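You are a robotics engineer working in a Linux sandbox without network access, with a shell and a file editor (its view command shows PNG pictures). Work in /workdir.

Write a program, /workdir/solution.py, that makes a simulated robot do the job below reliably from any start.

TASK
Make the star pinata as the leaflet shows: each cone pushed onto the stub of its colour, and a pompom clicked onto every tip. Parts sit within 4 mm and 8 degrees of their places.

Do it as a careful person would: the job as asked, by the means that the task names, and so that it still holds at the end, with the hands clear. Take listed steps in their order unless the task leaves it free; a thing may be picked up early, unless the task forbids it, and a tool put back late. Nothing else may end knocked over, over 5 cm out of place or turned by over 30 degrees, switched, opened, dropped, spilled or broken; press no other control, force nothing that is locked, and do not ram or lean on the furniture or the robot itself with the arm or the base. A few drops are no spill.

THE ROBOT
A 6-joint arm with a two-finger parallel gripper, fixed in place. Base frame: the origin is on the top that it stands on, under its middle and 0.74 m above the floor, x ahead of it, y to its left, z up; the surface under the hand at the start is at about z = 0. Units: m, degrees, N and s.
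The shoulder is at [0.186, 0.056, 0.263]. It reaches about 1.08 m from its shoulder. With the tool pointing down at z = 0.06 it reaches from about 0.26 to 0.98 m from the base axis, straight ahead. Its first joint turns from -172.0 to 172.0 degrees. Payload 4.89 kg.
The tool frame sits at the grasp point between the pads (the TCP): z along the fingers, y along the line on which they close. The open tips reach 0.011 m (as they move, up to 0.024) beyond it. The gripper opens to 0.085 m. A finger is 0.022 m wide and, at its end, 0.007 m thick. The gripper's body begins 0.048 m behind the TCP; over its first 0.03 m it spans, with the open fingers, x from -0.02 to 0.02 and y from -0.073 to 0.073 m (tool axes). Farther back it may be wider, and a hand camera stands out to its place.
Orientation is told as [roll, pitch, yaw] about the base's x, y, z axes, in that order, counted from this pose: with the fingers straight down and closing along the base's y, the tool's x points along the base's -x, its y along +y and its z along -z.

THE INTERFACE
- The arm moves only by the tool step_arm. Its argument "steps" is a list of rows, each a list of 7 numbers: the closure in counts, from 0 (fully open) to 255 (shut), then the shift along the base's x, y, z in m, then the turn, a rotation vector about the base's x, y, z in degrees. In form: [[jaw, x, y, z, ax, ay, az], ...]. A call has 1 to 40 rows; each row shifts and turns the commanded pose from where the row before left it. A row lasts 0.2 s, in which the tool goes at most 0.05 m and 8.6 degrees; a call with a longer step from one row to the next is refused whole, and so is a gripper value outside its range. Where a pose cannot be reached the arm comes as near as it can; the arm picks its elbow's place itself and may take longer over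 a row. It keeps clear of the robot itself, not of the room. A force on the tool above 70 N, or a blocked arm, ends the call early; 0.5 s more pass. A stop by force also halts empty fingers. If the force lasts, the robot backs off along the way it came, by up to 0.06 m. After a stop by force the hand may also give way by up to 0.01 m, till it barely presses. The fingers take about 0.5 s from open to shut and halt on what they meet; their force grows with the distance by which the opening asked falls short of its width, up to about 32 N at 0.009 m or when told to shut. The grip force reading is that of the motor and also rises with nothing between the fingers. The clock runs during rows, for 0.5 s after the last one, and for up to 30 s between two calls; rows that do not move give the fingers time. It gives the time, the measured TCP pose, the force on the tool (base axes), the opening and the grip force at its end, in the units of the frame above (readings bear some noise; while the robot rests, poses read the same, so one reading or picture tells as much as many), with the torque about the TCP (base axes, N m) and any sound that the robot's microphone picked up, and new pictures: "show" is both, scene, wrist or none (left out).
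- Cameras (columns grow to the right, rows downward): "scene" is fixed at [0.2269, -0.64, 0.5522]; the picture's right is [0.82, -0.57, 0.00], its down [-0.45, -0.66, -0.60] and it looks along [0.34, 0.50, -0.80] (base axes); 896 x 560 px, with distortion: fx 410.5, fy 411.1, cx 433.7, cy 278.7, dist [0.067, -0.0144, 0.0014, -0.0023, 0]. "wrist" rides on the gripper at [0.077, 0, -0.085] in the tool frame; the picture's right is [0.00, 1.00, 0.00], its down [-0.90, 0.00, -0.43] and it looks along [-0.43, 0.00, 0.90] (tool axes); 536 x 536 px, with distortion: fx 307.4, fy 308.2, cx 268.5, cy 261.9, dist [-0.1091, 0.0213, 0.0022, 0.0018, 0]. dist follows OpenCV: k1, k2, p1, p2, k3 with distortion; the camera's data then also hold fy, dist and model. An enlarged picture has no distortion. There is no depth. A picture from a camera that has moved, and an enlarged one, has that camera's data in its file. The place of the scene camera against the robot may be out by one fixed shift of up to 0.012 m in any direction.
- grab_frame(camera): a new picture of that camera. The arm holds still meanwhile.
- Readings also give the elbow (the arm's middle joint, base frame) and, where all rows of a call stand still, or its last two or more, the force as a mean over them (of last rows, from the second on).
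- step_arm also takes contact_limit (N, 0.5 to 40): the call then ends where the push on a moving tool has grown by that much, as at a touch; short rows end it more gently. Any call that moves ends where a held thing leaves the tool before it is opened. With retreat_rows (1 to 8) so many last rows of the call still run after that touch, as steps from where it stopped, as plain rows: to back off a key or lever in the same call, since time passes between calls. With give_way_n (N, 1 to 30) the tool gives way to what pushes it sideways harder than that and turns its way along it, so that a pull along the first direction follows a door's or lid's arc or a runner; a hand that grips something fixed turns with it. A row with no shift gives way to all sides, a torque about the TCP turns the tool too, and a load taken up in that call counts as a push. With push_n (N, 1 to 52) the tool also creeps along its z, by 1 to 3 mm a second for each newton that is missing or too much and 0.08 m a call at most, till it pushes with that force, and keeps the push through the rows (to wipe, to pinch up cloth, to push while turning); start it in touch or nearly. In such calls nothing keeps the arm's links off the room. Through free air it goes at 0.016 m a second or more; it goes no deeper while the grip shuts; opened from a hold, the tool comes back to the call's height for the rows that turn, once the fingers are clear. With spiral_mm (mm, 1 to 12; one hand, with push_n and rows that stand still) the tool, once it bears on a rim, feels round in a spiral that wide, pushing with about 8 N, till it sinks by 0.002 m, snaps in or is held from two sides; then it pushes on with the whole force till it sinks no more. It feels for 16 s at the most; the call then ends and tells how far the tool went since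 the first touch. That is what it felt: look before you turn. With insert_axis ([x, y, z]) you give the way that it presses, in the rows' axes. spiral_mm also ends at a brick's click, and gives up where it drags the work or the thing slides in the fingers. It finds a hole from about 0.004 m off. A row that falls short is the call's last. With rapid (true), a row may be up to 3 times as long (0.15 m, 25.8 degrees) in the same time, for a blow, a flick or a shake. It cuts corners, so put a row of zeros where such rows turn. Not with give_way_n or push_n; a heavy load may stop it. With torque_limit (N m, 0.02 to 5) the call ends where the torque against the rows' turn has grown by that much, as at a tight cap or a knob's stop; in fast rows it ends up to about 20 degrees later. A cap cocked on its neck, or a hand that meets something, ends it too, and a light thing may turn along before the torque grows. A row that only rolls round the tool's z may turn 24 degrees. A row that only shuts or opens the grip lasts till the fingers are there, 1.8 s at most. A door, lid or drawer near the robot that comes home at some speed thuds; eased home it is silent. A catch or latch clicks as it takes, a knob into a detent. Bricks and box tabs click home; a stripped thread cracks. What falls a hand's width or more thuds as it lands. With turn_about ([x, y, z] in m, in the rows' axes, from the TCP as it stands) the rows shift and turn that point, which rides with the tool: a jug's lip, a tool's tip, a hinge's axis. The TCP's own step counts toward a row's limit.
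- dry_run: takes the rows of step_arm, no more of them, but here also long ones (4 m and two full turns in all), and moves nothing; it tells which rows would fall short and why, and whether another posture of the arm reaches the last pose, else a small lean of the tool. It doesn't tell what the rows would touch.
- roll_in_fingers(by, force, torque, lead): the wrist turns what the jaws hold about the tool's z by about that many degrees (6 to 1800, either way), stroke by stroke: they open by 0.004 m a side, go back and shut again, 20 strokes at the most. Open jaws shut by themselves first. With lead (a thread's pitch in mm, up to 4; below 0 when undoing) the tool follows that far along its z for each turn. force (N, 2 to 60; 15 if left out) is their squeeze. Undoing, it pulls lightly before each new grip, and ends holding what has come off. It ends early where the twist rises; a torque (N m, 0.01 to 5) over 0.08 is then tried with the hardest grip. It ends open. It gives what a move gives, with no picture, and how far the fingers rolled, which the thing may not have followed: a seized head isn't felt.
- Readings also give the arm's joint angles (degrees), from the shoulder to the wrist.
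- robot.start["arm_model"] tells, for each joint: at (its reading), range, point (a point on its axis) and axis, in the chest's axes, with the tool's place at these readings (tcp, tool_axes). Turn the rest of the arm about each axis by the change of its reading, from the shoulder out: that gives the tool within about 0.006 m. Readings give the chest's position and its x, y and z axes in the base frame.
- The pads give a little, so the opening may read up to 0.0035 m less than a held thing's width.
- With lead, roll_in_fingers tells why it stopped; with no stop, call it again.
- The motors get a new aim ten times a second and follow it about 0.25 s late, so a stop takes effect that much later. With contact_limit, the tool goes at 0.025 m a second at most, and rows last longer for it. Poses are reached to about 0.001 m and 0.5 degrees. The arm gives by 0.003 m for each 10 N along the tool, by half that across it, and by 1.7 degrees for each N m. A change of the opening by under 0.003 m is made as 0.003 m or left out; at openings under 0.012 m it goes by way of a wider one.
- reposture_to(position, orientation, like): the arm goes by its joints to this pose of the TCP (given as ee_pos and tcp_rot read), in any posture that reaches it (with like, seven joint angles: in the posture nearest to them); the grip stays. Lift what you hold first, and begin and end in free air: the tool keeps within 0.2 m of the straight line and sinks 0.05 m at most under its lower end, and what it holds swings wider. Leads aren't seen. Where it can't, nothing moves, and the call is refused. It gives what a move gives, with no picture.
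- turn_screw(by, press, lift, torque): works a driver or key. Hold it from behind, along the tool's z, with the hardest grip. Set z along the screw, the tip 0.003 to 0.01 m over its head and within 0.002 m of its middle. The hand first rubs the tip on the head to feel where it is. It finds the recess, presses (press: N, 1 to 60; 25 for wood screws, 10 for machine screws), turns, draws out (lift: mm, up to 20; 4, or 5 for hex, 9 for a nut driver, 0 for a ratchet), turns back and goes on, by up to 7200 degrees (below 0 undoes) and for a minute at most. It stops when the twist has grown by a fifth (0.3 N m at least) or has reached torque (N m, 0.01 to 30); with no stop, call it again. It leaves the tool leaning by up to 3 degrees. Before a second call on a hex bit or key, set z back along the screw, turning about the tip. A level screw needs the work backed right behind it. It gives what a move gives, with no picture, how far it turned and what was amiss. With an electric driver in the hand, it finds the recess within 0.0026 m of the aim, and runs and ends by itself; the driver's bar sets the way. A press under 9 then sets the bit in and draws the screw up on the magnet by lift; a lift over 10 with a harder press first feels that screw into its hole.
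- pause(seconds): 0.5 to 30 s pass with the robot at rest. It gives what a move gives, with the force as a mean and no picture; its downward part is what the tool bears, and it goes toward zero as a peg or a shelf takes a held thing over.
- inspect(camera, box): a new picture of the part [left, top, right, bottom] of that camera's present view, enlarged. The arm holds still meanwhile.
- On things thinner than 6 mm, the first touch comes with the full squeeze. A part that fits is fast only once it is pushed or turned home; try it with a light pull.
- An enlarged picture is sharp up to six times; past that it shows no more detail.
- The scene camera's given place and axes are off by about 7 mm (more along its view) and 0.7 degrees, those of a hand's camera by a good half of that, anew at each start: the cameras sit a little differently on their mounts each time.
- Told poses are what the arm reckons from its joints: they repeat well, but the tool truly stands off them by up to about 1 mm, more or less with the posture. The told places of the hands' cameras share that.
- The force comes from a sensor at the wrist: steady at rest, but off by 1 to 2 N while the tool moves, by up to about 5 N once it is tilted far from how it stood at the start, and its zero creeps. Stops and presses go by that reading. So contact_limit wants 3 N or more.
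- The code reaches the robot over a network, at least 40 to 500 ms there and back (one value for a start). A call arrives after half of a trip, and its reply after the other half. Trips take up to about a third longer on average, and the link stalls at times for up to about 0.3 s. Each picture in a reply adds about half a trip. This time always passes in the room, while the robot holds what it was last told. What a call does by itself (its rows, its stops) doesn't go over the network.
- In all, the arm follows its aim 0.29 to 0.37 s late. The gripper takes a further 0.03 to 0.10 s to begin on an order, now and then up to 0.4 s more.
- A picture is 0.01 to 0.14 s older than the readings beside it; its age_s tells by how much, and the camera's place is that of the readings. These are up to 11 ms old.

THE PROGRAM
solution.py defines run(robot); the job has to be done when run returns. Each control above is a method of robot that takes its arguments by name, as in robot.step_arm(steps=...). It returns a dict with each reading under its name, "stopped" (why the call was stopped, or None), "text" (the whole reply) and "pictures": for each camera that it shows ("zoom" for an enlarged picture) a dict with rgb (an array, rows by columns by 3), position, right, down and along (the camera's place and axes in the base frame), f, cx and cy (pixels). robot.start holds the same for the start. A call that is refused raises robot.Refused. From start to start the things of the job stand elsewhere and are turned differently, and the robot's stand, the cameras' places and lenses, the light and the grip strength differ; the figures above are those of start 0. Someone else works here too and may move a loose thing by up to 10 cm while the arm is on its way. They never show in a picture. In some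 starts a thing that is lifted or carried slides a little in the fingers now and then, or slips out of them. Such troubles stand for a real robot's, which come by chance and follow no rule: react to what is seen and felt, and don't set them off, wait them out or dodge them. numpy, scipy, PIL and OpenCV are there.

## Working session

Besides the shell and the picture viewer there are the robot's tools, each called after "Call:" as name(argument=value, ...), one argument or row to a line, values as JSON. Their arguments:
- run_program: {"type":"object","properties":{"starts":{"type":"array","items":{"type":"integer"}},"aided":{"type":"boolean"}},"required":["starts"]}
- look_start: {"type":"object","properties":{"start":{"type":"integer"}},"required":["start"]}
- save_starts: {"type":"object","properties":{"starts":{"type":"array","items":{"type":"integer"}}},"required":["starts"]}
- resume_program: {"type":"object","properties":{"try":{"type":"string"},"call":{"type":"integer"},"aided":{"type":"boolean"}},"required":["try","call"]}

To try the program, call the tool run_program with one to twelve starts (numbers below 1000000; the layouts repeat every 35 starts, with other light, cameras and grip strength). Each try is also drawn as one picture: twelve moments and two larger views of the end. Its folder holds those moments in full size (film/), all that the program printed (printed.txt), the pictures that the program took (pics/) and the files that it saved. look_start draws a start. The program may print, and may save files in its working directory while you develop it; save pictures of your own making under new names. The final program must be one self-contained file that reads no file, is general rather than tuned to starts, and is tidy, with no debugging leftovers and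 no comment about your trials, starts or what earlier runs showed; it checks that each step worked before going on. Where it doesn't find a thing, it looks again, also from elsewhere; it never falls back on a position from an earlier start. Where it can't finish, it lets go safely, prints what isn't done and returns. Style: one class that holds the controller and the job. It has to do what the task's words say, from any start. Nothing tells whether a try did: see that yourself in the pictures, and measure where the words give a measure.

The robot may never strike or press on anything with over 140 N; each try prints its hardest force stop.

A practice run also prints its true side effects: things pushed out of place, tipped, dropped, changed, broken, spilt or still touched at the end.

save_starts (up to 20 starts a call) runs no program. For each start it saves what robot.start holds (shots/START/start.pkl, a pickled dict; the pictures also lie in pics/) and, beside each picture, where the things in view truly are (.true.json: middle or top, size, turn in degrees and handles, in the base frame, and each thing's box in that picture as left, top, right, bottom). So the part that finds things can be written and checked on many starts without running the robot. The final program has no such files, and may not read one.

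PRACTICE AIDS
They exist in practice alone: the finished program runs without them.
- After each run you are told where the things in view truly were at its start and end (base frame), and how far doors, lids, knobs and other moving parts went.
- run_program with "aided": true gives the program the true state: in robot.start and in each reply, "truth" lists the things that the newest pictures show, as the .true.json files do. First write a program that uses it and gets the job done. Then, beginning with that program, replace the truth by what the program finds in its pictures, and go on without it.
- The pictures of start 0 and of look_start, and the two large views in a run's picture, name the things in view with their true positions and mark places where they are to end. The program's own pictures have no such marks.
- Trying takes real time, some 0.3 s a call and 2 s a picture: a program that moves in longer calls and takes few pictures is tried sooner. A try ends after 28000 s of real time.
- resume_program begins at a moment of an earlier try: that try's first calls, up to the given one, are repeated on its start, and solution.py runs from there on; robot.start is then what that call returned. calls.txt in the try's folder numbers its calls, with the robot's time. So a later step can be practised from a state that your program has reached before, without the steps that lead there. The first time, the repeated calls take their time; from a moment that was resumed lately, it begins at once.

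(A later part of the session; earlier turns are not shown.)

```bash
cd /workdir && cat src/f_job.py
```

```text
    # ------------------------------------------------------------------ handling

    def held_piece(self):
        tcp, axes = self.tcp, self.axes
        return piece(self.held.kind, self.held.colour, tcp + axes @ self.held.base,
                     frame_along(axes @ self.held.axis, SLANT))

    def fingers_hold(self, kind):
        return -0.004 < self.reading["gripper_width"] - GRIPS[kind].width < 0.003

    def pick(self, part, held):
        """Takes a loose part off the table."""
        grip, (length, radius, _) = GRIPS[part.kind], RESTING[part.kind]
        tcp, axes = self.best_way(self.ways_to_pick(held, part, self.obstacles(without=part)))
        self.opening = grip.open
        self.travel(tcp - 0.06 * axes[:, 2], axes)
        view = self.picture(part.base + 0.4 * length * part.axis, max(0.6 * length, radius) + 0.015)
        seen, share = examine(view, part, self.surroundings())
        self.loose = [other for other in self.loose if other is not part]
        if share < 0.45 or np.linalg.norm(seen.spot - part.spot) > 0.012:
            raise Setback(f"the {part.kind} is not where it was")
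        self.loose.append(Record(**{**vars(part), **vars(seen)}))
        if angle_between(seen.axis, part.axis) > 12:
            self.loose[-1].range = 0.0
            raise Setback(f"the {part.kind} lies otherwise than it seemed to")
        twist = turn("z", seen.bearing - part.bearing)
        tcp, axes = seen.base + twist @ (tcp - part.base), twist @ axes
        self.glide(tcp - 0.06 * axes[:, 2], axes)
        try:
            self.settle(tcp, axes)
            self.set_fingers(grip.shut)
            if not self.fingers_hold(part.kind):
                raise Setback(f"the fingers have missed the {part.kind}")
        except Setback:
            self.let_go(grip.open)
            raise
        self.loose.pop()
        self.held = Record(kind=part.kind, colour=part.colour, lean=held.lean, tries=0,
                           axis=unit(self.axes.T @ seen.axis * (1, 0, 1)),
                           base=self.axes.T @ (seen.base - self.tcp) * (1, 0, 1))
        self.glide(self.aim[0] + 0.02 * UP)
        self.measure_held()

    def let_go(self, opening):
        """Opens the fingers and draws them back."""
        self.held = None
        self.set_fingers(opening)
        self.glide(self.aim[0] - 0.04 * self.aim[1][:, 2], pace=0.008)

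    def measure_held(self):
        """Sees how the part lies in the fingers."""
        held, (length, radius, _) = self.held, RESTING[self.held.kind]
        solid = self.held_piece()
        view = self.picture(solid.origin + 0.5 * length * solid.axes[:, 2], max(0.35 * length, radius) + 0.008)
        view.blind = view.hand
        if held.kind == "pompom":
            solid, clearness = centre_pompom(view, solid, 0.005)
            seen = clearness > 0.13
        else:
            solid, share = fit_piece([view], solid, solid.origin + min(0.014, length / 2) * solid.axes[:, 2], [],
                                     (0.003, 0.0005, 6.0 if held.kind == "cone" else 0.3), (0.005, 0.0025, 0.0012))
            seen = share > 0.4
        if not seen:
            held.tries = HELD_TRIES
            raise Setback(f"the {held.kind} does not lie in the fingers as it should")
        held.base, held.axis = self.axes.T @ (solid.origin - self.tcp), self.axes.T @ solid.axes[:, 2]

    def free_spots(self, near, room):
        """Points of the table that have room round them, the nearest to a point first."""
        spots = near * (1, 1, 0) + np.pad(np.mgrid[-0.3:0.31:0.02, -0.3:0.31:0.02].reshape(2, -1).T, ((0, 0), (0, 1)))
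        spots = spots[(self.inland(spots) > room - 0.008) & (leaflet_distance(self.leaflet, spots) > room)]
        return spots[np.argsort(np.linalg.norm(spots - near * (1, 1, 0), axis=1))]

    def set_down(self, stub=None):
        """Stands the held part on a free spot; given a stub, on one where it can be gripped the way that stub needs."""
        held, obstacles = self.held, self.obstacles()
        grips = [holding(held.kind, lean) for lean in GRIPS[held.kind].leans[:5]] if stub else []
        grips = [grip for grip in grips if self.ways_to_fit(grip, stub, self.ball, self.fitted, self.loose).gaps.max() > 0.006]
        for spot in self.free_spots(self.tcp, 0.04)[::2]:
            part = resting(held.kind, held.colour, spot, "upright" if held.lean < 65 else "lying")
            if (np.linalg.norm(obstacles[:, :2] - spot[:2], axis=1) - obstacles[:, 3]).min() < 0.05:
                continue
            ways = self.ways_to_pick(held, part, obstacles)
            if ways.gaps.max() > 0.008 and (not grips or any(self.ways_to_pick(grip, part, obstacles).gaps.max() > 0.008
                                                             for grip in grips)):
                break
        else:
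            raise Setback(f"there is no spot to set the {held.kind} down")
        tcp, axes = self.best_way(ways)
        self.travel(tcp + 0.03 * UP, axes)
        self.glide(tcp - 0.001 * UP, axes, pace=0.002, contact_limit=4.0)
        self.let_go(GRIPS[held.kind].open)
        part.score, part.range, part.time = 0.0, 1.0, 0.0
        self.loose.append(part)

    def sight_poses(self, tcp, axes, seat):
        """Two places near the pose of fitting from which the camera sees a seat from either side."""
        out, side, bearing = (grid.reshape(-1, 1) for grid in np.meshgrid(
            (0.02, 0.04, 0.06, 0.09), (0.04, 0.06, 0.08, 0.1), np.arange(0, 360, 20)))
        places = tcp + out * seat.axis + side * direction(bearing[:, 0]) @ level_frame(seat.axis).T
        spheres = np.vstack([hand_spheres(self.reading["gripper_width"]), self.load()])
        fine = np.all([in_sight((seat.end - depth * seat.axis - places) @ axes, seat.radius, spheres)
                       for depth in (0.0, 0.015)], 0)
        q = joint_angles(places, np.broadcast_to(axes, (len(places), 3, 3)))
        fine[fine] = self.clearance(q[fine], self.opening, self.obstacles(), self.load()) > 0.008
        places = places[fine]
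        lines = places + axes @ CAMERA_PLACE - seat.end
        slant = np.degrees(np.arccos(unit(lines) @ seat.axis))
        single = np.minimum(slant, 28) - 100 * np.linalg.norm(lines, axis=1)
        apart = np.degrees(np.arccos(np.clip(unit(lines) @ unit(lines).T, -1, 1)))
        if not len(places) or apart.max() < 15:
            raise Setback("the camera cannot get a view")
        pair = np.argmax(np.where(apart >= 15, np.minimum(apart, 50) + single + single[:, None], -np.inf))
        return sorted(places[list(divmod(pair, len(places)))], key=lambda place: np.linalg.norm(place - self.tcp))

    def measure_seat(self, stub, tcp, axes):
        """The end and the axis of the stub or pin that the held part goes onto, seen with the hand turned as it
        will be then, so that the camera's errors are the same for both."""
        seat, views = seat_of(self.ball, self.held.kind, stub), []
        for place in self.sight_poses(tcp, axes, seat):
            self.travel(place, axes)
            views.append(self.picture(seat.end - 0.01 * seat.axis, 0.036))
        others = [solid for solid in ball_pieces(self.ball, self.fitted) if solid.colour != stub]
        solid, share = fit_piece(views, seat.piece, seat.end, plain(others),
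                                 (0.004, 0.003, 3.0 if self.held.kind == "pompom" else 0.7), (0.007, 0.004, 0.002, 0.001))
        seat.axis = solid.axes[:, 2]
        seat.end, expected = solid.origin + seat.length * seat.axis, seat.end
        if share < 0.5 or np.linalg.norm(seat.end - expected) > 0.012:
            raise Setback("the ball is not where it was")
        return seat

    def slide_on(self, tcp, axes, seat, limit, patience):
        """Pushes the held part on from the pose in which it meets its seat, and gives way to the side where it rubs.

        It eases off when the push passes the limit (N), as often as its patience lasts. Returns how deep it went,
        and whether it was felt to stop there."""
        self.settle(tcp + 0.003 * seat.axis, axes)
        zero, line, depth, push = self.rest(), tcp, -0.003, 0.0
        while depth < seat.depth + 0.005 and patience > 0 and "snap" not in self.sounds:
            stride = -0.0004 if push > limit else 0.001 if depth < 0.004 or push > 1 else 0.0018
            shift = 0.6 * across(line - self.tcp, seat.axis) - stride * seat.axis
            if not self.send([np.append(shift, np.zeros(3))] + 3 * [np.zeros(6)]):
                break
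            force = np.array(self.reading["wrist_force"]) - zero
            depth, push, rub = (tcp - self.tcp) @ seat.axis, force @ seat.axis, across(force, seat.axis)
            line = line + unit(rub) * np.clip(0.0004 * (np.linalg.norm(rub) - 0.5), 0.0, 0.0007)
            if push > limit:
                patience = 0 if depth > seat.depth - 0.002 else patience - 1
        return depth, patience == 0 or "snap" in self.sounds

    def fit(self, stub):
        """Puts the held part on the ball."""
        held = self.held
        held.tries += 1
        tcp, axes = self.best_way(self.ways_to_fit(held, stub, self.ball, self.fitted, self.loose))
        seat = self.measure_seat(stub, tcp, axes)
        self.measure_held()
        if angle_between(axes @ held.axis, seat.axis) > 5:
            raise Setback(f"the {held.kind} has turned in the fingers")
        tcp = seat.end - axes @ held.base
        self.travel(tcp + 0.025 * seat.axis, axes)
        self.sounds, least, offsets = "", seat.depth - 0.004, [np.zeros(3)]
        if held.kind == "pompom":
            offsets += list(0.0013 * direction(np.arange(3) * 120 + 60 * held.tries) @ level_frame(seat.axis).T)
        for offset in offsets:
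            depth, stopped = self.slide_on(tcp + offset, axes, seat, 4.0 if stub == "pink" else 2.2,
                                           2 if held.kind == "pompom" else 5)
            if stopped and depth > least:
                self.fitted.add((held.kind, stub))
                self.clicked |= {stub} if "snap" in self.sounds else set()
                return self.let_go(GRIPS[held.kind].open)
            self.glide(self.aim[0] + (depth + 0.005) * seat.axis, pace=0.003)
            if not stopped or depth > seat.depth - 0.005:
                break
            least = max(least, depth + 0.006)
        self.glide(self.aim[0] + 0.02 * seat.axis)
        raise Setback(f"the {held.kind} does not go on")

    def click(self, stub):
        """Clicks home a pompom that sits on its pin."""
        pompom = star_part(self.ball, "pompom", stub)
        axis = pompom.axis
        tcp, axes = self.best_way(self.ways_to_click(stub, pompom.base + POMPOM_LENGTH * axis, axis,
                                                     self.obstacles(skip=stub)), least=0.003)
        self.opening, self.sounds = 0.0, ""
        if stub == "pink":
            self.travel(tcp + 0.03 * axis, axes)
            self.settle(tcp + 0.005 * axis, axes)
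            zero = self.rest()
            for _ in range(25):
                self.glide(self.aim[0] - 0.001 * axis)
                if (self.rest() - zero) @ axis > 46 or "snap" in self.sounds:
                    break
            self.glide(tcp + 0.03 * axis, axes)
        else:
            start = tcp + (TAP_SWING - self.overshoot) * axis
            self.travel(start, axes)
            self.settle(start, axes)
            self.send([np.append(way * TAP_STROKE * axis, np.zeros(3)) for way in (-1, 1, 0)], rapid=True)
        if "snap" not in self.sounds:
            self.overshoot = min(self.overshoot + 0.003, 0.022)
            raise Setback("the pompom has not clicked")
        self.clicked.add(stub)

    def move_ball(self):
        """Takes the ball by its top stub to the nearest place where there is room to work all round it."""
        ball, best = self.ball, (self.room_round(self.ball, 0.014), None)
        spots = np.array([part.spot for part in self.loose] + [(9.0, 9.0)])
        needed = np.array([0.112 if part.kind == "cone" else 0.095 for part in self.loose] + [0.0])
        goals = [Record(centre=spot + BALL_HEIGHT * UP, bearing=ball.bearing + twist)
                 for spot in [ball.centre * (1, 1, 0), *self.free_spots(ball.centre, 0.053)[:220]]
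                 for twist in (0, -10, 10, -20, 20)
                 if (np.linalg.norm(spots - spot[:2], axis=1) > needed).all()
                 and (np.linalg.norm(spots - (spot + ball.centre)[:2] / 2, axis=1) > needed - 0.012).all()]
        for goal in goals:
            room = self.room_round(goal, 0.014, best[0])
            if room > best[0] + 0.002:
                best = (room, goal)
            if room >= 0.014:
                break
        goal = best[1]
        if goal is None:
            return False
        grip, moves = GRIPS["ball"], [(0, back, GRIPS["ball"].open) for back in (0, 0.05)]
        for lean in grip.leans:
            ways, ends = (self.ways(holding("ball", lean), place.centre + COLLAR_TOP * UP, UP, moves,
                                    kit_spheres(place, self.fitted, self.loose, skip="pink")) for place in (ball, goal))
            shift = -round((goal.bearing - ball.bearing) / 10)
            swing = joint_angles(ways.tcp, ways.axes) - np.roll(joint_angles(ends.tcp, ends.axes), shift, 0)
            ways.gaps = np.where(np.abs(swing).max(1) < 90, np.minimum(ways.gaps, np.roll(ends.gaps, shift)), -1.0)
            if ways.gaps.max() > 0.004:
                break
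        tcp, axes = self.best_way(ways, least=0.002)
        twist = turn("z", goal.bearing - ball.bearing)
        end = goal.centre + twist @ (tcp - ball.centre)
        self.opening = grip.open
        self.travel(tcp - 0.06 * axes[:, 2], axes)
        seen, share = refit_ball([self.picture(ball.centre + COLLAR_TOP * UP, 0.07)], ball, self.fitted, [], (0.006, 0.003))
        if share < 0.4 or np.linalg.norm(seen.centre - ball.centre) > 0.006:
            raise Setback("the ball is not where it was")
        try:
            self.settle(tcp, axes)
            self.set_fingers(grip.shut)
            if not (self.fingers_hold("ball") and self.glide(tcp + 0.005 * UP, pace=0.002)
                    and self.glide(end + 0.005 * UP, twist @ axes, pace=0.006)):
                raise Setback("the ball did not come along")
            self.glide(end, twist @ axes, pace=0.0015)
            self.ball = goal
        finally:
            self.let_go(grip.open)
        return True

    # ------------------------------------------------------------------ the job

    def check_star(self, view):
        """Strikes off the parts that a picture of the ball shows not to be on it."""
        pieces = {entry: part_piece(star_part(self.ball, *entry)) for entry in self.fitted}
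        covered = {("rosette", "pink"), ("cone", "pink")} if ("cone", "pink") in self.fitted else set()
        for (kind, stub), solid in pieces.items():
            nearer = [other for other in pieces.values() if distance_to(view, other) < distance_to(view, solid)]
            hidden = sum((silhouette(view, other) for other in nearer), view.blind.astype(np.uint8)) > 0
            body = (silhouette(view, solid) > 0)
            shown = body & ~hidden
            if ((kind, stub) not in covered and shown.sum() > 0.3 * body.sum() > 0
                    and view.masks[solid.colour][shown].mean() < GONE_BELOW[kind]):
                self.fitted.discard((kind, stub))
                self.clicked -= {stub} if kind == "pompom" else set()

    def choose(self, step):
        """The stub of a step, the loose part and the grip that leave the most room to pick and to fit."""
        kind, options = step[0][0], []
        for rank, lean in enumerate(GRIPS[kind].leans):
            held, picks = holding(kind, lean), {}
            for _, stub in step:
                room = self.ways_to_fit(held, stub, self.ball, self.fitted, self.loose).gaps.max()
                for index, part in enumerate(self.loose):
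                    if (part.kind, part.colour) == (kind, PART_COLOUR.get(kind, stub)):
                        if index not in picks:
                            picks[index] = self.ways_to_pick(held, part, self.obstacles(without=part)).gaps.max()
                        if picks[index] >= 0.006:
                            merit = min(room, picks[index], 0.016) - 0.002 * rank if room >= 0.006 else picks[index] - 9
                            options.append((merit + 0.01 * part.score / 10, stub, part, held))
            if options and max(option[0] for option in options) > 0.014 - 0.002 * rank:
                break
        if not options:
            raise Setback(f"no {kind} can be reached")
        return max(options, key=lambda option: option[0])[1:]

    def advance(self):
        """Does the next thing that is to be done. Returns whether there was any."""
        if not self.leaflet:
            self.find_room()
        if not self.calibrated:
            self.calibrate()
        if self.held and not self.fingers_hold(self.held.kind):
            self.held = None
        if self.held and self.held.tries >= HELD_TRIES:
            self.set_down()
        self.check_star(self.look_at_ball())
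        steps = self.steps_left()
        if not steps:
            return False
        unclicked = [stub for kind, stub in steps[0] if (kind, stub) in self.fitted]
        if self.held:
            stubs = [stub for kind, stub in steps[0] if (kind, stub) not in self.fitted
                     and (kind, PART_COLOUR.get(kind, stub)) == (self.held.kind, self.held.colour)]
            self.fit(self.target) if self.target in stubs else self.set_down()
        elif unclicked:
            self.click(unclicked[0])
        elif not (("rosette", "pink") not in self.fitted and self.room_round(self.ball, 0.009) < 0.009 and self.move_ball()):
            self.fetch(steps[0])
        return True

    def fetch(self, step):
        """Finds a part of a step, picks it up and fits it."""
        needed = {(kind, PART_COLOUR.get(kind, stub)) for kind, stub in step}
        if not needed & {(part.kind, part.colour) for part in self.loose} or self.setbacks > 2:
            self.survey(lambda views: not needed & set(self.missing()))
        stub, part, held = self.choose(step)
        if part.range > 0.5 or part.time < self.reading["time"] - 15:
            self.look_down_on(part.base, 0.36)
            self.take_stock(self.picture())
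            stub, part, held = self.choose(step)
        self.pick(part, held)
        self.target = stub
        if self.ways_to_fit(self.held, stub, self.ball, self.fitted, self.loose).gaps.max() < 0.006:
            self.set_down(stub)
        else:
            self.fit(stub)

    def make(self):
        """Works through the leaflet, trying again after setbacks as long as there is progress."""
        most, reason = 0, "it took too many tries"
        for _ in range(120):
            try:
                if not self.advance():
                    return
            except Setback as setback:
                self.setbacks, reason = self.setbacks + 1, setback
            if len(self.fitted) + len(self.clicked) > most:
                most, self.setbacks = len(self.fitted) + len(self.clicked), 0
            if self.setbacks > 9:
                break
        if self.held:
            try:
                self.set_down()
            except Setback:
                self.glide(self.tcp * (1, 1, 0), pace=0.004, contact_limit=4.0)
                self.let_go(FULL_OPENING)
        print(f"Not finished, as {reason}. Not done:",
              ", ".join(f"{kind} on {stub}" for step in self.steps_left() for kind, stub in step))


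def run(robot):
    Pinata(robot).make()
```

```bash
cd /workdir && cat src/b_vision.py
```

```text
def lathe(profile):
    """A solid of revolution about z, as rings of points. The solid fills the room between successive rings."""
    heights, radii = np.array(profile, float).T
    along = np.concatenate([[0.0], np.cumsum(np.hypot(np.diff(heights), np.diff(radii)))])
    stations = np.union1d(along, np.arange(0, along[-1], 0.012))
    return np.array([np.interp(s, along, radii) * direction(np.arange(0, 360, 7.5)) + np.interp(s, along, heights) * UP
                     for s in stations])


def leaflet_sheet(reach):
    """A sheet as wide as the leaflet that runs from the middle of its lower edge along a vector."""
    return np.array([[(x, 0, 0) + t * reach for t in np.linspace(0, 1, 12)]
                     for x in np.linspace(-1, 1, 12) * LEAFLET_WIDTH / 2])


SHAPES = {
    "cone": lathe([(0.0, 0.0211), (0.014, 0.0212), (0.022, 0.0203), (0.0226, 0.0194), (PIN_FOOT, 0.0046),
                   (PIN_FOOT + 1e-4, 0.0033), (0.098, 0.0033), (CONE_LENGTH, 0.0025)]),
    "pompom": lathe([(0.0, 0.0118), (0.007, 0.0136), (0.012, 0.0142), (0.018, 0.0142), (0.0225, 0.0127),
                     (0.0265, 0.0093), (0.028, 0.0045)]),
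    "rosette": np.array([[r * direction(b) + h * UP for r, h in ((0.0166, 0), (0.0265, 0), (0.0265, ROSETTE_HEIGHT),
                                                                 (0.0166, ROSETTE_HEIGHT))]
                         for b in np.linspace(0, 360, 49)]),
    "sphere": lathe([(-BALL_RADIUS * np.cos(a), BALL_RADIUS * np.sin(a)) for a in np.linspace(0.3, 2.8, 8)]),
    "foot": lathe([(-BALL_HEIGHT, 0.053), (0.006 - BALL_HEIGHT, 0.053), (-0.05, 0.028)]),
    **{name: lathe([(COLLAR_TOP - 0.0015, COLLAR_RADIUS), (COLLAR_TOP, COLLAR_RADIUS), (COLLAR_TOP + 1e-4, STUB_RADIUS),
                    (end - STUB_CHAMFER, STUB_RADIUS), (end, STUB_RADIUS - STUB_CHAMFER)])
       for name, end in (("side stub", SIDE_STUB_END), ("top stub", TOP_STUB_END))},
    "ringed stub": lathe([(COLLAR_TOP + ROSETTE_HEIGHT, STUB_RADIUS), (TOP_STUB_END - STUB_CHAMFER, STUB_RADIUS),
                          (TOP_STUB_END, STUB_RADIUS - STUB_CHAMFER)]),
    "board": leaflet_sheet(LEAFLET_HEIGHT * direction(90, LEAFLET_LEAN)),
    "stand": leaflet_sheet(LEAFLET_DEPTH * direction(90)),
    "plate": PLATE_HALF * np.array([[(-1, -1, z), (1, -1, z), (1, 1, z), (-1, 1, z)] for z in (-1, 1)]),
}


def piece(shape, colour, origin, axes):
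    """A placed solid. Without a colour it only hides what lies behind it."""
    return Record(rings=SHAPES[shape], colour=colour, origin=np.asarray(origin, float), axes=axes)


def project(view, points):
    """Pixels of points; those behind the camera fall far outside the picture."""
    local = (points - view.eye) @ view.axes
    return view.centre + view.f * local[..., :2] / np.maximum(local[..., 2:], 1e-3)


def rays(view, pixels):
    flat = (np.asarray(pixels, float) - view.centre) / view.f
    return np.concatenate([flat, np.ones(flat.shape[:-1] + (1,))], -1) @ view.axes.T


def sample(image, pixels, outside=0):
    """The values of an image at pixels."""
    x, y = np.moveaxis(np.rint(np.clip(pixels, -1, 1e4)).astype(int), -1, 0)
    inside = (x >= 0) & (y >= 0) & (x < image.shape[1]) & (y < image.shape[0])
    return np.where(inside, image[y * inside, x * inside], outside)


def silhouette(view, solid):
    mask = np.zeros(view.rgb.shape[:2], np.uint8)
    points = solid.origin + solid.rings @ solid.axes.T
    ahead = (((points - view.eye) @ view.axes[:, 2]) > 0.005).all(1)
    rings = np.rint(16 * np.clip(project(view, points), -2e4, 2e4)).astype(np.int32)
    for k in np.flatnonzero(ahead[1:] & ahead[:-1]):
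        cv2.fillConvexPoly(mask, cv2.convexHull(np.vstack(rings[k:k + 2])), 1, shift=4)
    return mask


def table_colour(rgb, blind, former):
    """The colour of the table in a picture, or the former one if the picture shows little of it."""
    pixels = rgb[::4, ::4][~blind[::4, ::4]].astype(float)
    ratio = pixels / former
    alike = (ratio.min(1) > 0.82 * ratio.max(1)) & (pixels[:, 1] > 35)
    return np.median(pixels[alike], 0) if alike.mean() > 0.2 else former


def colour_masks(smooth, table):
    """Which pixels may show each colour, and their hues."""
    hue, saturation, value = cv2.split(cv2.cvtColor(smooth / table.astype(np.float32), cv2.COLOR_RGB2HSV))
    hue = (hue + 125) % 360 - 125
    masks = {colour: np.any([(hue >= h0) & (hue <= h1) & (saturation >= s0) & (saturation <= s1)
                             & (value >= v0) & (value <= v1) for (h0, h1), (s0, s1), (v0, v1) in ranges], 0)
             for colour, ranges in COLOURS.items()}
    masks["yellow"] |= smooth[..., :2].min(-1) > 245  # the gold foil glares
    return masks, hue


def hidden_by_hand(view, opening, margin):
    """Which pixels the fingers or the palm may cover."""
    size, tip = view.rgb.shape[0], finger_reach(opening)
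    grid = (np.mgrid[0:size:4, 0:size:4].T + 1.5).astype(float)
    eye, lines = view.tool[1].T @ (view.eye - view.tool[0]), unit(rays(view, grid)) @ view.tool[1]
    spheres = hand_spheres(opening)
    spheres = spheres[(spheres[:, 2] < tip - 0.04) & (spheres[:, 2] > -0.09)]
    middles = spheres[:, :3] - eye
    hidden = ((middles ** 2).sum(1) - np.maximum(lines @ middles.T, 0) ** 2 < (spheres[:, 3] + margin) ** 2).any(-1)
    hidden |= -lines[..., 0] > 1.5 * lines[..., 2]
    half = np.array([0.011, 0.0055, 0.019]) + margin
    for side in (-1, 1):
        middle = np.array([0, side * (opening / 2 + 0.0055), tip - 0.019]) - eye
        walls = np.array([middle - half, middle + half])[:, None, None] / (lines + 1e-9)
        hidden |= walls.min(0).max(-1) < walls.max(0).min(-1)
    return cv2.resize(hidden.astype(np.uint8), (size, size), interpolation=cv2.INTER_NEAREST) > 0


def grow(mask, pixels):
    size = 2 * int(max(1, round(pixels))) + 1
    return cv2.dilate(mask.astype(np.uint8), np.ones((size, size), np.uint8)) > 0


def distance_to(view, solid):
    return np.linalg.norm(solid.origin + solid.axes @ solid.rings.mean((0, 1)) - view.eye)


def match_outlines(view, pieces, reach):
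    """Seeks the outline of each coloured piece in the picture, at most reach (m) from where it should be.

    Yields the piece's index, points on it, their outward normals in the picture, how many pixels farther out
    the picture shows them (NaN if it does not) and the size of a pixel."""
    masks = [silhouette(view, solid) for solid in pieces]
    covered = view.blind.copy()
    for index in np.argsort([distance_to(view, solid) for solid in pieces]):
        solid, mask = pieces[index], masks[index]
        if solid.colour and mask.any():
            pixel = distance_to(view, solid) / view.f
            border = np.vstack(cv2.findContours(mask, cv2.RETR_LIST, cv2.CHAIN_APPROX_NONE)[0])[:, 0]
            border = border[::max(1, len(border) // 200)]
            soft = cv2.GaussianBlur(mask.astype(np.float32), (0, 0), 2.0)
            normals = -unit(np.stack([sample(soft, border + step) - sample(soft, border - step)
                                      for step in np.eye(2)], -1))
            alike = sum((other for k, other in enumerate(masks) if k != index and pieces[k].colour == solid.colour),
                        covered.astype(np.uint8))
            depth = max(2.0, 0.0015 / pixel)
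            seen = np.all([sample(alike, border + t * normals, 1) == 0 for t in (-depth, 0, depth)], 0)
            border, normals = border[seen], normals[seen]
            if len(border) > 3:
                span = max(reach / pixel, 1.5)
                step = max(0.5, span / 24)
                window, edge = int(max(2.0, 0.003 / pixel, span / 2) / step), int(max(1.0, 1.25 / step))
                t = np.arange(-int(span / step) - window, int(span / step) + window + 1) * step
                line = (border[:, None] + t[:, None] * normals[:, None]).astype(np.float32)
                total = np.cumsum(sample(view.masks[solid.colour], line), 1)
                tone = cv2.remap(view.tone, line, None, cv2.INTER_LINEAR, borderMode=cv2.BORDER_REPLICATE)
                k = np.arange(window, len(t) - window)
                gate = (2 * total[:, k] - total[:, k - window] - total[:, k + window]) / window
                contrast = np.linalg.norm(tone[:, k + edge] - tone[:, k - edge], axis=-1)
                best = np.argmax(gate * contrast * (1 - 0.3 * np.abs(t[k]) / span), 1)
                found = (gate[np.arange(len(best)), best] > 0.3) & (best > 0) & (best < len(k) - 1)
                local = solid.rings.reshape(-1, 3)
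                nearest = cKDTree(project(view, solid.origin + local @ solid.axes.T)).query(border)[1]
                yield index, local[nearest], normals, np.where(found, t[k][best], np.nan), pixel
        covered |= mask > 0


def fit_outlines(scenes, start, spread, reaches):
    """Moves a model until its outlines lie on those in the pictures.

    scenes(x) lists (view, pieces) for the parameters x, which may stray from start by about spread.
    Returns the parameters and the share of the outlines that agree with the pictures."""
    start, spread = np.array(start, float), np.array(spread, float)
    x, share = start.copy(), 0.0
    for reach in reaches:
        matches = [(k, *match) for k, (view, pieces) in enumerate(scenes(x))
                   for match in match_outlines(view, pieces, reach)]
        if sum(len(match[2]) for match in matches) < 12:
            return x, 0.0

        def outward(state):
            placed, parts = scenes(state), []
            for k, index, local, normals, _, pixel in matches:
                view, solid = placed[k][0], placed[k][1][index]
                parts.append((project(view, solid.origin + local @ solid.axes.T) * normals).sum(1) * pixel)
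            return np.concatenate(parts)

        gaps = np.concatenate([match[4] * match[5] for match in matches])
        pixels = np.concatenate([np.full(len(match[4]), match[5]) for match in matches])
        found, gaps = ~np.isnan(gaps), np.nan_to_num(gaps)
        now = outward(x)
        slope = np.column_stack([(outward(x + 0.01 * s) - now) / 0.01 for s in np.diag(spread)])
        noise, step = np.maximum(np.maximum(pixels, 0.0003), reach / 4), np.zeros(len(x))
        for _ in range(8):
            weight = found / (noise ** 2 + (gaps - slope @ step) ** 2) / 8
            step = np.linalg.solve((slope.T * weight) @ slope + np.eye(len(x)),
                                   (slope.T * weight) @ gaps - (x - start) / spread)
        x = x + step * spread
        share = np.mean(found & (np.abs(gaps - slope @ step) < np.maximum(0.0009, 1.3 * pixels)))
    return x, float(share)


def likeness(view, solid, hidden):
    """How well a piece explains the picture: its colour within the outline less that just outside it,
    the share of the table just outside it, and the share of the piece that is in sight."""
    mask = silhouette(view, solid)
    band = int(max(3, 0.005 * view.f / distance_to(view, solid)))
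    x, y, w, h = cv2.boundingRect(mask)
    if min(x, y) < 1 or x + w >= mask.shape[1] or y + h >= mask.shape[0] or not w:
        return 0.0, 0.0, 0.0
    window = np.s_[max(0, y - band):y + h + band, max(0, x - band):x + w + band]
    body, shown = mask[window] > 0, ~hidden[window]
    inside, around = body & shown, grow(body, band) & ~body & shown
    if not inside.any() or not around.any():
        return 0.0, 0.0, 0.0
    colour = view.masks[solid.colour][window]
    return (colour[inside].sum() / (inside.sum() + colour[around].sum()), view.masks["table"][window][around].mean(),
            inside.sum() / body.sum())


def part_piece(part, colour=True):
    return piece(part.kind, colour and part.colour, part.base, frame_along(part.axis, SLANT))


def resting(kind, colour, spot, posture, bearing=0.0):
    """A part on the table, 'upright' or 'lying', with its middle above a spot."""
    length, radius, dip = RESTING[kind]
    axis, height = (UP, 0.0) if posture == "upright" else (direction(bearing, -dip), radius * np.cos(np.radians(dip)))
    base = np.array([spot[0], spot[1], height]) - 0.35 * length * axis * (1, 1, 0)
    return Record(kind=kind, colour=colour, base=base, axis=axis, spot=np.array(spot[:2]), posture=posture,
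                  bearing=bearing)


def refit(views, part, others, reaches):
    """A part on the table, moved to where the pictures show it, and how well it agrees with them."""
    def moved(x):
        return resting(part.kind, part.colour, x[:2], part.posture, x[2])

    x, share = fit_outlines(lambda x: [(view, [part_piece(moved(x))] + others) for view in views],
                            [*part.spot, part.bearing], [0.02, 0.02, 30.0], reaches)
    return moved(x), share


def explain_blob(view, kind, colour, middle, hidden, postures):
    """The pose on the table in which a part best explains a blob round a pixel, and its likeness."""
    tried = []
    for posture in postures:
        for bearing in np.arange(0, 360, 20) if posture == "lying" else [0.0]:
            aim, part = middle, None
            for _ in range(2):
                ray = rays(view, aim)
                part = resting(kind, colour, view.eye - ray * (view.eye[2] - 0.015) / min(ray[2], -0.1), posture, bearing)
                moments = cv2.moments(silhouette(view, part_piece(part)), True)
                if moments["m00"]:
                    aim = aim + middle - np.array([moments["m10"], moments["m01"]]) / moments["m00"]
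            tried.append((likeness(view, part_piece(part), hidden)[0], part))
    return max(tried, key=lambda entry: entry[0])


def find_parts(view, kinds, others):
    """The parts of the given (kind, colour) that stand or lie on the table in a picture."""
    hidden = view.blind.copy()
    for solid in others:
        hidden |= grow(silhouette(view, solid), 2)
    found = []
    for kind, colour in kinds:
        mask = (view.masks[colour] & ~hidden).astype(np.uint8)
        mask = cv2.morphologyEx(mask, cv2.MORPH_CLOSE, np.ones((3, 3), np.uint8))
        count, labels, stats, middles = cv2.connectedComponentsWithStats(mask)
        for label in range(1, count):
            ray = rays(view, middles[label])
            depth = view.eye[2] / max(-ray[2], 1e-3)
            area = stats[label, cv2.CC_STAT_AREA] * (depth / view.f) ** 2 / np.linalg.norm(ray)
            spot = view.eye + depth * ray
            if not 0.3 < area / BLOB_AREA[kind] < 2.6 or depth > 1.0 or np.linalg.norm(spot - SHOULDER) > 1.25:
                continue
            x, y, w, h = stats[label, :4]
            if min(x, y) < 2 or max(x + w, y + h) > len(mask) - 2:
                continue
            low, high = MIDDLE_HUE.get(colour, (-125, 235))
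            if not low < np.median(view.hue[labels == label]) < high:
                continue
            best = None
            for posture in ("upright", "lying") if kind == "cone" else ("upright",):
                score, part = explain_blob(view, kind, colour, middles[label], hidden, [posture])
                if score > 0.3 and (best is None or best.score < 0.75):
                    part, share = refit([view], part, others, (0.01, 0.005, 0.003))
                    score, table, shown = likeness(view, part_piece(part), hidden)
                    part.score = (score + share) / 2 - 0.05 * (posture != "upright")
                    if table > 0.3 and shown > 0.55 and part.score > (best.score if best else 0.6):
                        best = part
                if best and best.score >= 0.75:
                    break
            found += [best] if best else []
    return found


def gone(view, part, hidden):
    """Whether a picture shows the place of a part without the part."""
    score, _, shown = likeness(view, part_piece(part), hidden)
    return shown > 0.7 and score < 0.15 and np.linalg.norm(part.base - view.eye) < 0.8


def star_part(ball, kind, colour, sagging=True):
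    """Where a part sits on the ball. The side cones sag a little on their stubs."""
    if colour == "pink":
        axis = UP
        base = (COLLAR_TOP + (kind != "rosette") * ROSETTE_HEIGHT) * UP
    else:
        axis = direction(ball.bearing + STUB_BEARING[colour], STUB_RISE - sagging * CONE_SAG)
        base = (COLLAR_TOP + sagging * 0.0015) * direction(ball.bearing + STUB_BEARING[colour], STUB_RISE)
    return Record(kind=kind, colour=PART_COLOUR.get(kind, colour), stub=colour,
                  base=ball.centre + base + (kind == "pompom") * PIN_FOOT * axis, axis=axis)


def stub_piece(ball, colour, ringed):
    """A stub. The top one may be ringed by the rosette, which hides its collar."""
    shape = "side stub" if colour != "pink" else "ringed stub" if ringed else "top stub"
    return piece(shape, colour, ball.centre, frame_along(stub_end(ball, colour)[1], SLANT))


def ball_pieces(ball, fitted):
    """The ball with the parts that are on it."""
    return ([piece(shape, None, ball.centre, np.eye(3)) for shape in ("sphere", "foot")]
            + [stub_piece(ball, stub, ("rosette", "pink") in fitted) for stub in STUBS if ("cone", stub) not in fitted]
            + [part_piece(star_part(ball, *entry)) for entry in sorted(fitted)])


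def plain(pieces):
    """The same pieces as things that only hide others."""
    return [Record(rings=solid.rings, colour=None, origin=solid.origin, axes=solid.axes) for solid in pieces]


def ball_at(x):
    return Record(centre=np.array([x[0], x[1], BALL_HEIGHT]), bearing=x[2])


def refit_ball(views, ball, fitted, others, reaches):
    x, share = fit_outlines(lambda x: [(view, ball_pieces(ball_at(x), fitted) + others) for view in views],
                            [*ball.centre[:2], ball.bearing], [0.02, 0.02, 15.0], reaches)
    return ball_at(x), share


def find_ball(view, fitted, others):
    """The ball, if a picture shows at least four of its stubs or of the cones on them."""
    spots = np.mgrid[-0.5:0.5:0.01, -0.5:0.5:0.01].reshape(2, -1).T
    sight = view.axes[:, 2] / max(-view.axes[2, 2], 0.5)
    spots += (view.eye + (view.eye[2] - BALL_HEIGHT) * sight)[:2]
    centres = np.column_stack([spots, np.full(len(spots), BALL_HEIGHT)])
    blur = 0.006 * view.f / max(view.eye[2] - BALL_HEIGHT, 0.15)
    soft = {colour: cv2.GaussianBlur((view.masks[colour] & ~view.blind).astype(np.float32), (0, 0), blur)
            for colour in STUBS}
    bearings = np.arange(0, 360, 10)
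    around = project(view, centres + 0.069 * direction(bearings, STUB_RISE)[:, None])
    score = sample(soft["pink"], project(view, centres + 0.077 * UP)) + sum(
        np.roll(sample(soft[colour], around), -offset // 10, 0) for colour, offset in STUB_BEARING.items())
    k, spot = np.unravel_index(np.argmax(score), score.shape)
    if score[k, spot] < 2.8:
        return None
    ball, share = refit_ball([view], ball_at([*spots[spot], bearings[k]]), fitted, others, (0.012, 0.006, 0.003, 0.003))
    ball.share, ball.score = share, score[k, spot]
    return ball if share > 0.4 else None


def leaflet_pieces(leaflet):
    return [piece(shape, "board", leaflet.foot, turn("z", leaflet.bearing)) for shape in ("board", "stand")]


def find_leaflet(views, ball, others):
    """The leaflet: the place, facing the ball, where most pictures show paper on its board and none beside it."""
    cell, shares = 0.02, (0.1, 0.35, 0.6, 0.85, 1.15)
    grid = np.stack(np.meshgrid(*[np.arange(-1.3, 1.3, cell)] * 2, [0.0]), -1)[:, :, 0]
    slope = LEAFLET_HEIGHT * direction(90, LEAFLET_LEAN)
    votes = np.zeros((len(shares), len(views), *grid.shape[:2]), np.float32)
    for k, view in enumerate(views):
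        hidden = view.blind | np.any([silhouette(view, solid) for solid in others], 0)
        paper = cv2.morphologyEx((view.masks["paper"] & ~hidden).astype(np.uint8), cv2.MORPH_CLOSE, np.ones((13, 13)))
        view.masks["board"] = cv2.morphologyEx(paper, cv2.MORPH_OPEN, np.ones((5, 5))) > 0
        vote = np.where(hidden, 0, 2.0 * view.masks["board"] - 1)
        votes[:, k] = [sample(vote, project(view, grid + share * slope[2] * UP)) for share in shares]
    evidence = votes.sum(1) / np.sqrt(np.maximum(np.abs(votes).sum(1), 1))
    best = (0.0, None)
    for bearing in np.arange(0, 360, 6):
        total = 0
        for level, share in zip(evidence, shares):
            kernel = np.zeros((41, 41), np.float32)
            for across in np.linspace(-0.26, 0.26, 14):
                x, y, _ = np.rint(turn("z", bearing) @ (share * slope + (across, 0, 0)) / cell).astype(int)
                kernel[20 + y, 20 + x] += 1.0 if share < 1 and abs(across) < LEAFLET_WIDTH / 2 else -0.5
            total = total + cv2.filter2D(level, -1, kernel, borderType=cv2.BORDER_CONSTANT)
        total *= (grid - ball.centre) @ direction(bearing + 90) > 0.04
        if total.max() > best[0]:
            best = (total.max(), [*grid.reshape(-1, 3)[total.argmax(), :2], bearing])
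    if best[0] < 30:
        return None

    def placed(x):
        return Record(foot=np.array([x[0], x[1], 0.0]), bearing=x[2])

    x, share = fit_outlines(lambda x: [(view, leaflet_pieces(placed(x)) + others) for view in views],
                            best[1], [0.05, 0.05, 15.0], (0.04, 0.04, 0.02, 0.012, 0.012))
    found = placed(x)
    found.share, found.score = share, best[0]
    return found


def remounted(view, mount):
    """A view from a camera that sits off its told place by mount: a shift and a turn in the tool frame."""
    tool = view.tool[1]
    twist = Rotation.from_rotvec(tool @ mount[3:], degrees=True).as_matrix()
    return Record(**{**vars(view), "eye": view.told[0] + tool @ mount[:3], "axes": twist @ view.told[1]})


def fit_mount(views, ball, others):
    """The camera's mount and the ball's place that make pictures of the ball from several sides agree."""
    def scenes(x):
        pieces = ball_pieces(ball_at(x), set()) + others
        return [(remounted(view, x[3:]), pieces) for view in views]

    x, share = fit_outlines(scenes, [*ball.centre[:2], ball.bearing] + 6 * [0.0],
                            [0.02, 0.02, 10.0] + 3 * [0.004] + 3 * [0.5], (0.012, 0.006, 0.003, 0.002, 0.0015))
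    return x[3:], ball_at(x), share


def displaced(solid, pivot, x):
    """A piece shifted by x[:3] and turned about a pivot by x[3:]."""
    twist = Rotation.from_rotvec(x[3:], degrees=True).as_matrix()
    return Record(rings=solid.rings, colour=solid.colour, origin=pivot + x[:3] + twist @ (solid.origin - pivot),
                  axes=twist @ solid.axes)


def fit_piece(views, solid, pivot, others, spread, reaches):
    """A piece moved to where the pictures show it, and how well it agrees with them.

    spread tells how far it may be off: across its axis, along it (m) and in tilt (degrees)."""
    def placed(x):
        return displaced(solid, pivot, np.concatenate([solid.axes @ x[:3], solid.axes[:, :2] @ x[3:]]))

    x, share = fit_outlines(lambda x: [(view, [placed(x)] + others) for view in views], np.zeros(5),
                            np.repeat(spread, (2, 1, 2)), reaches)
    return placed(x), share


def centre_pompom(view, solid, reach):
    """A pompom shifted across its axis to where a close picture shows its rings of flaps, and how clear they are.

    It mirrors its surroundings, so this goes by the direction of edges alone."""
    axis = solid.axes[:, 2]
    middle = solid.origin + 0.02 * axis
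    pixel = (middle - view.eye) @ view.axes[:, 2] / view.f
    grey = np.log(cv2.GaussianBlur(view.rgb.astype(np.float32).mean(-1), (0, 0), 1.5) + 12)
    slope = (cv2.Sobel(grey, -1, 1, 0) + 1j * cv2.Sobel(grey, -1, 0, 1)) / 8
    edges = np.where(view.blind, 0, slope ** 2 / (np.abs(slope) ** 2 + 0.012 ** 2))
    heights, radii = FLAP_RINGS.T[..., None, None]
    spokes = radii * direction(np.arange(0, 360, 3)) @ solid.axes.T
    points = solid.origin + heights * axis + spokes
    facing = (unit(spokes + (heights - 0.014) * axis) * unit(view.eye - points)).sum(-1) > -0.25
    places = project(view, points)
    tangents = unit(np.roll(places, 1, 1) - np.roll(places, -1, 1)) @ (1, 1j)
    rings = np.zeros(grey.shape, complex)
    np.add.at(rings, tuple(np.clip(np.rint(places[facing]).astype(int), 0, len(grey) - 1).T[::-1]), -tangents[facing] ** 2)
    match = np.fft.ifft2(np.fft.fft2(edges) * np.fft.fft2(rings).conj()).real / facing.sum()
    span = int(reach / pixel)
    match = cv2.GaussianBlur(np.roll(match, (span, span), (0, 1)), (0, 0), 0.00025 / pixel)[:2 * span + 1, :2 * span + 1]
    ray = rays(view, project(view, middle) + np.array(np.unravel_index(match.argmax(), match.shape))[::-1] - span)
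    shift = view.eye + ray * ((middle - view.eye) @ axis) / (ray @ axis) - middle
    return displaced(solid, middle, np.append(shift, np.zeros(3))), match.max()


def examine(view, part, others):
    """A loose part as a close picture shows it, and how well it agrees with it.

    Only from so near does a pompom that has fallen over look different from one that stands."""
    reaches = (0.008, 0.004, 0.002, 0.0015)
    if part.kind != "pompom":
        return refit([view], part, others, reaches)
    poses = [("upright", 0.0)] + [("lying", part.bearing + twist) for twist in range(0, 360, 45)]
    fits = [refit([view], resting(part.kind, part.colour, part.spot, *pose), others, reaches) for pose in poses]
    return max(fits, key=lambda fit: fit[1] + centre_pompom(view, part_piece(fit[0]), 0.002)[1])


def kit_spheres(ball, fitted, loose, skip=None):
    """Spheres (x, y, z, radius) that cover the kit, but for what stands on the stub to skip."""
    found = [[(0.0, 0.0, -1.0, 0.0)]] + [part_spheres(part.kind, part.base, part.axis) for part in loose]
    if ball is not None:
        foot = ball.centre + 0.04 * direction(np.arange(0, 360, 30)) - (BALL_HEIGHT - 0.006) * UP
        found += [[(*ball.centre, 0.058), (*(ball.centre - 0.07 * UP), 0.036)], np.column_stack([foot, [0.016] * 12])]
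        for stub in STUBS:
            if stub != skip and ("cone", stub) not in fitted:
                end, axis = stub_end(ball, stub)
                found.append([(*(end - 0.011 * axis), 0.019)])
        for part in (star_part(ball, kind, stub) for kind, stub in fitted if stub != skip):
            found.append(part_spheres(part.kind, part.base, part.axis))
    return np.vstack(found)


def stub_end(ball, stub):
    axis = star_part(ball, "cone", stub, sagging=False).axis
    return ball.centre + (TOP_STUB_END if stub == "pink" else SIDE_STUB_END) * axis, axis


def seat_of(ball, kind, stub):
    """What a part goes onto: its piece, its end and axis, how deep the part slides on and how wide it is."""
    if kind == "pompom":
        cone = star_part(ball, "cone", stub)
        return Record(piece=part_piece(cone), length=CONE_LENGTH, end=cone.base + CONE_LENGTH * cone.axis,
                      axis=cone.axis, depth=CONE_LENGTH - PIN_FOOT, radius=0.007)
    end, axis = stub_end(ball, stub)
    return Record(piece=stub_piece(ball, stub, kind == "cone"), length=(end - ball.centre) @ axis, end=end, axis=axis,
                  depth=(end - star_part(ball, kind, stub, sagging=False).base) @ axis, radius=STUB_RADIUS)


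def leaflet_distance(leaflet, points):
    """Distance to the wedge that holds the leaflet and its stand. Until it is found it may stand anywhere."""
    if leaflet is None:
        return np.maximum(points[..., 2] - 0.26, 0.36 - np.linalg.norm(points[..., :2] - SHOULDER[:2], axis=-1))
    x, y, z = np.moveaxis((points - leaflet.foot) @ turn("z", leaflet.bearing), -1, 0)
    _, c, s = direction(90, LEAFLET_LEAN)
    faces = np.array([np.abs(x) - LEAFLET_WIDTH / 2, z * c - y * s,
                      np.maximum(y * c + z * s - LEAFLET_HEIGHT, y - LEAFLET_DEPTH)])
    return np.linalg.norm(np.maximum(faces, 0), axis=0) + np.minimum(faces.max(0), 0) - 0.008
```

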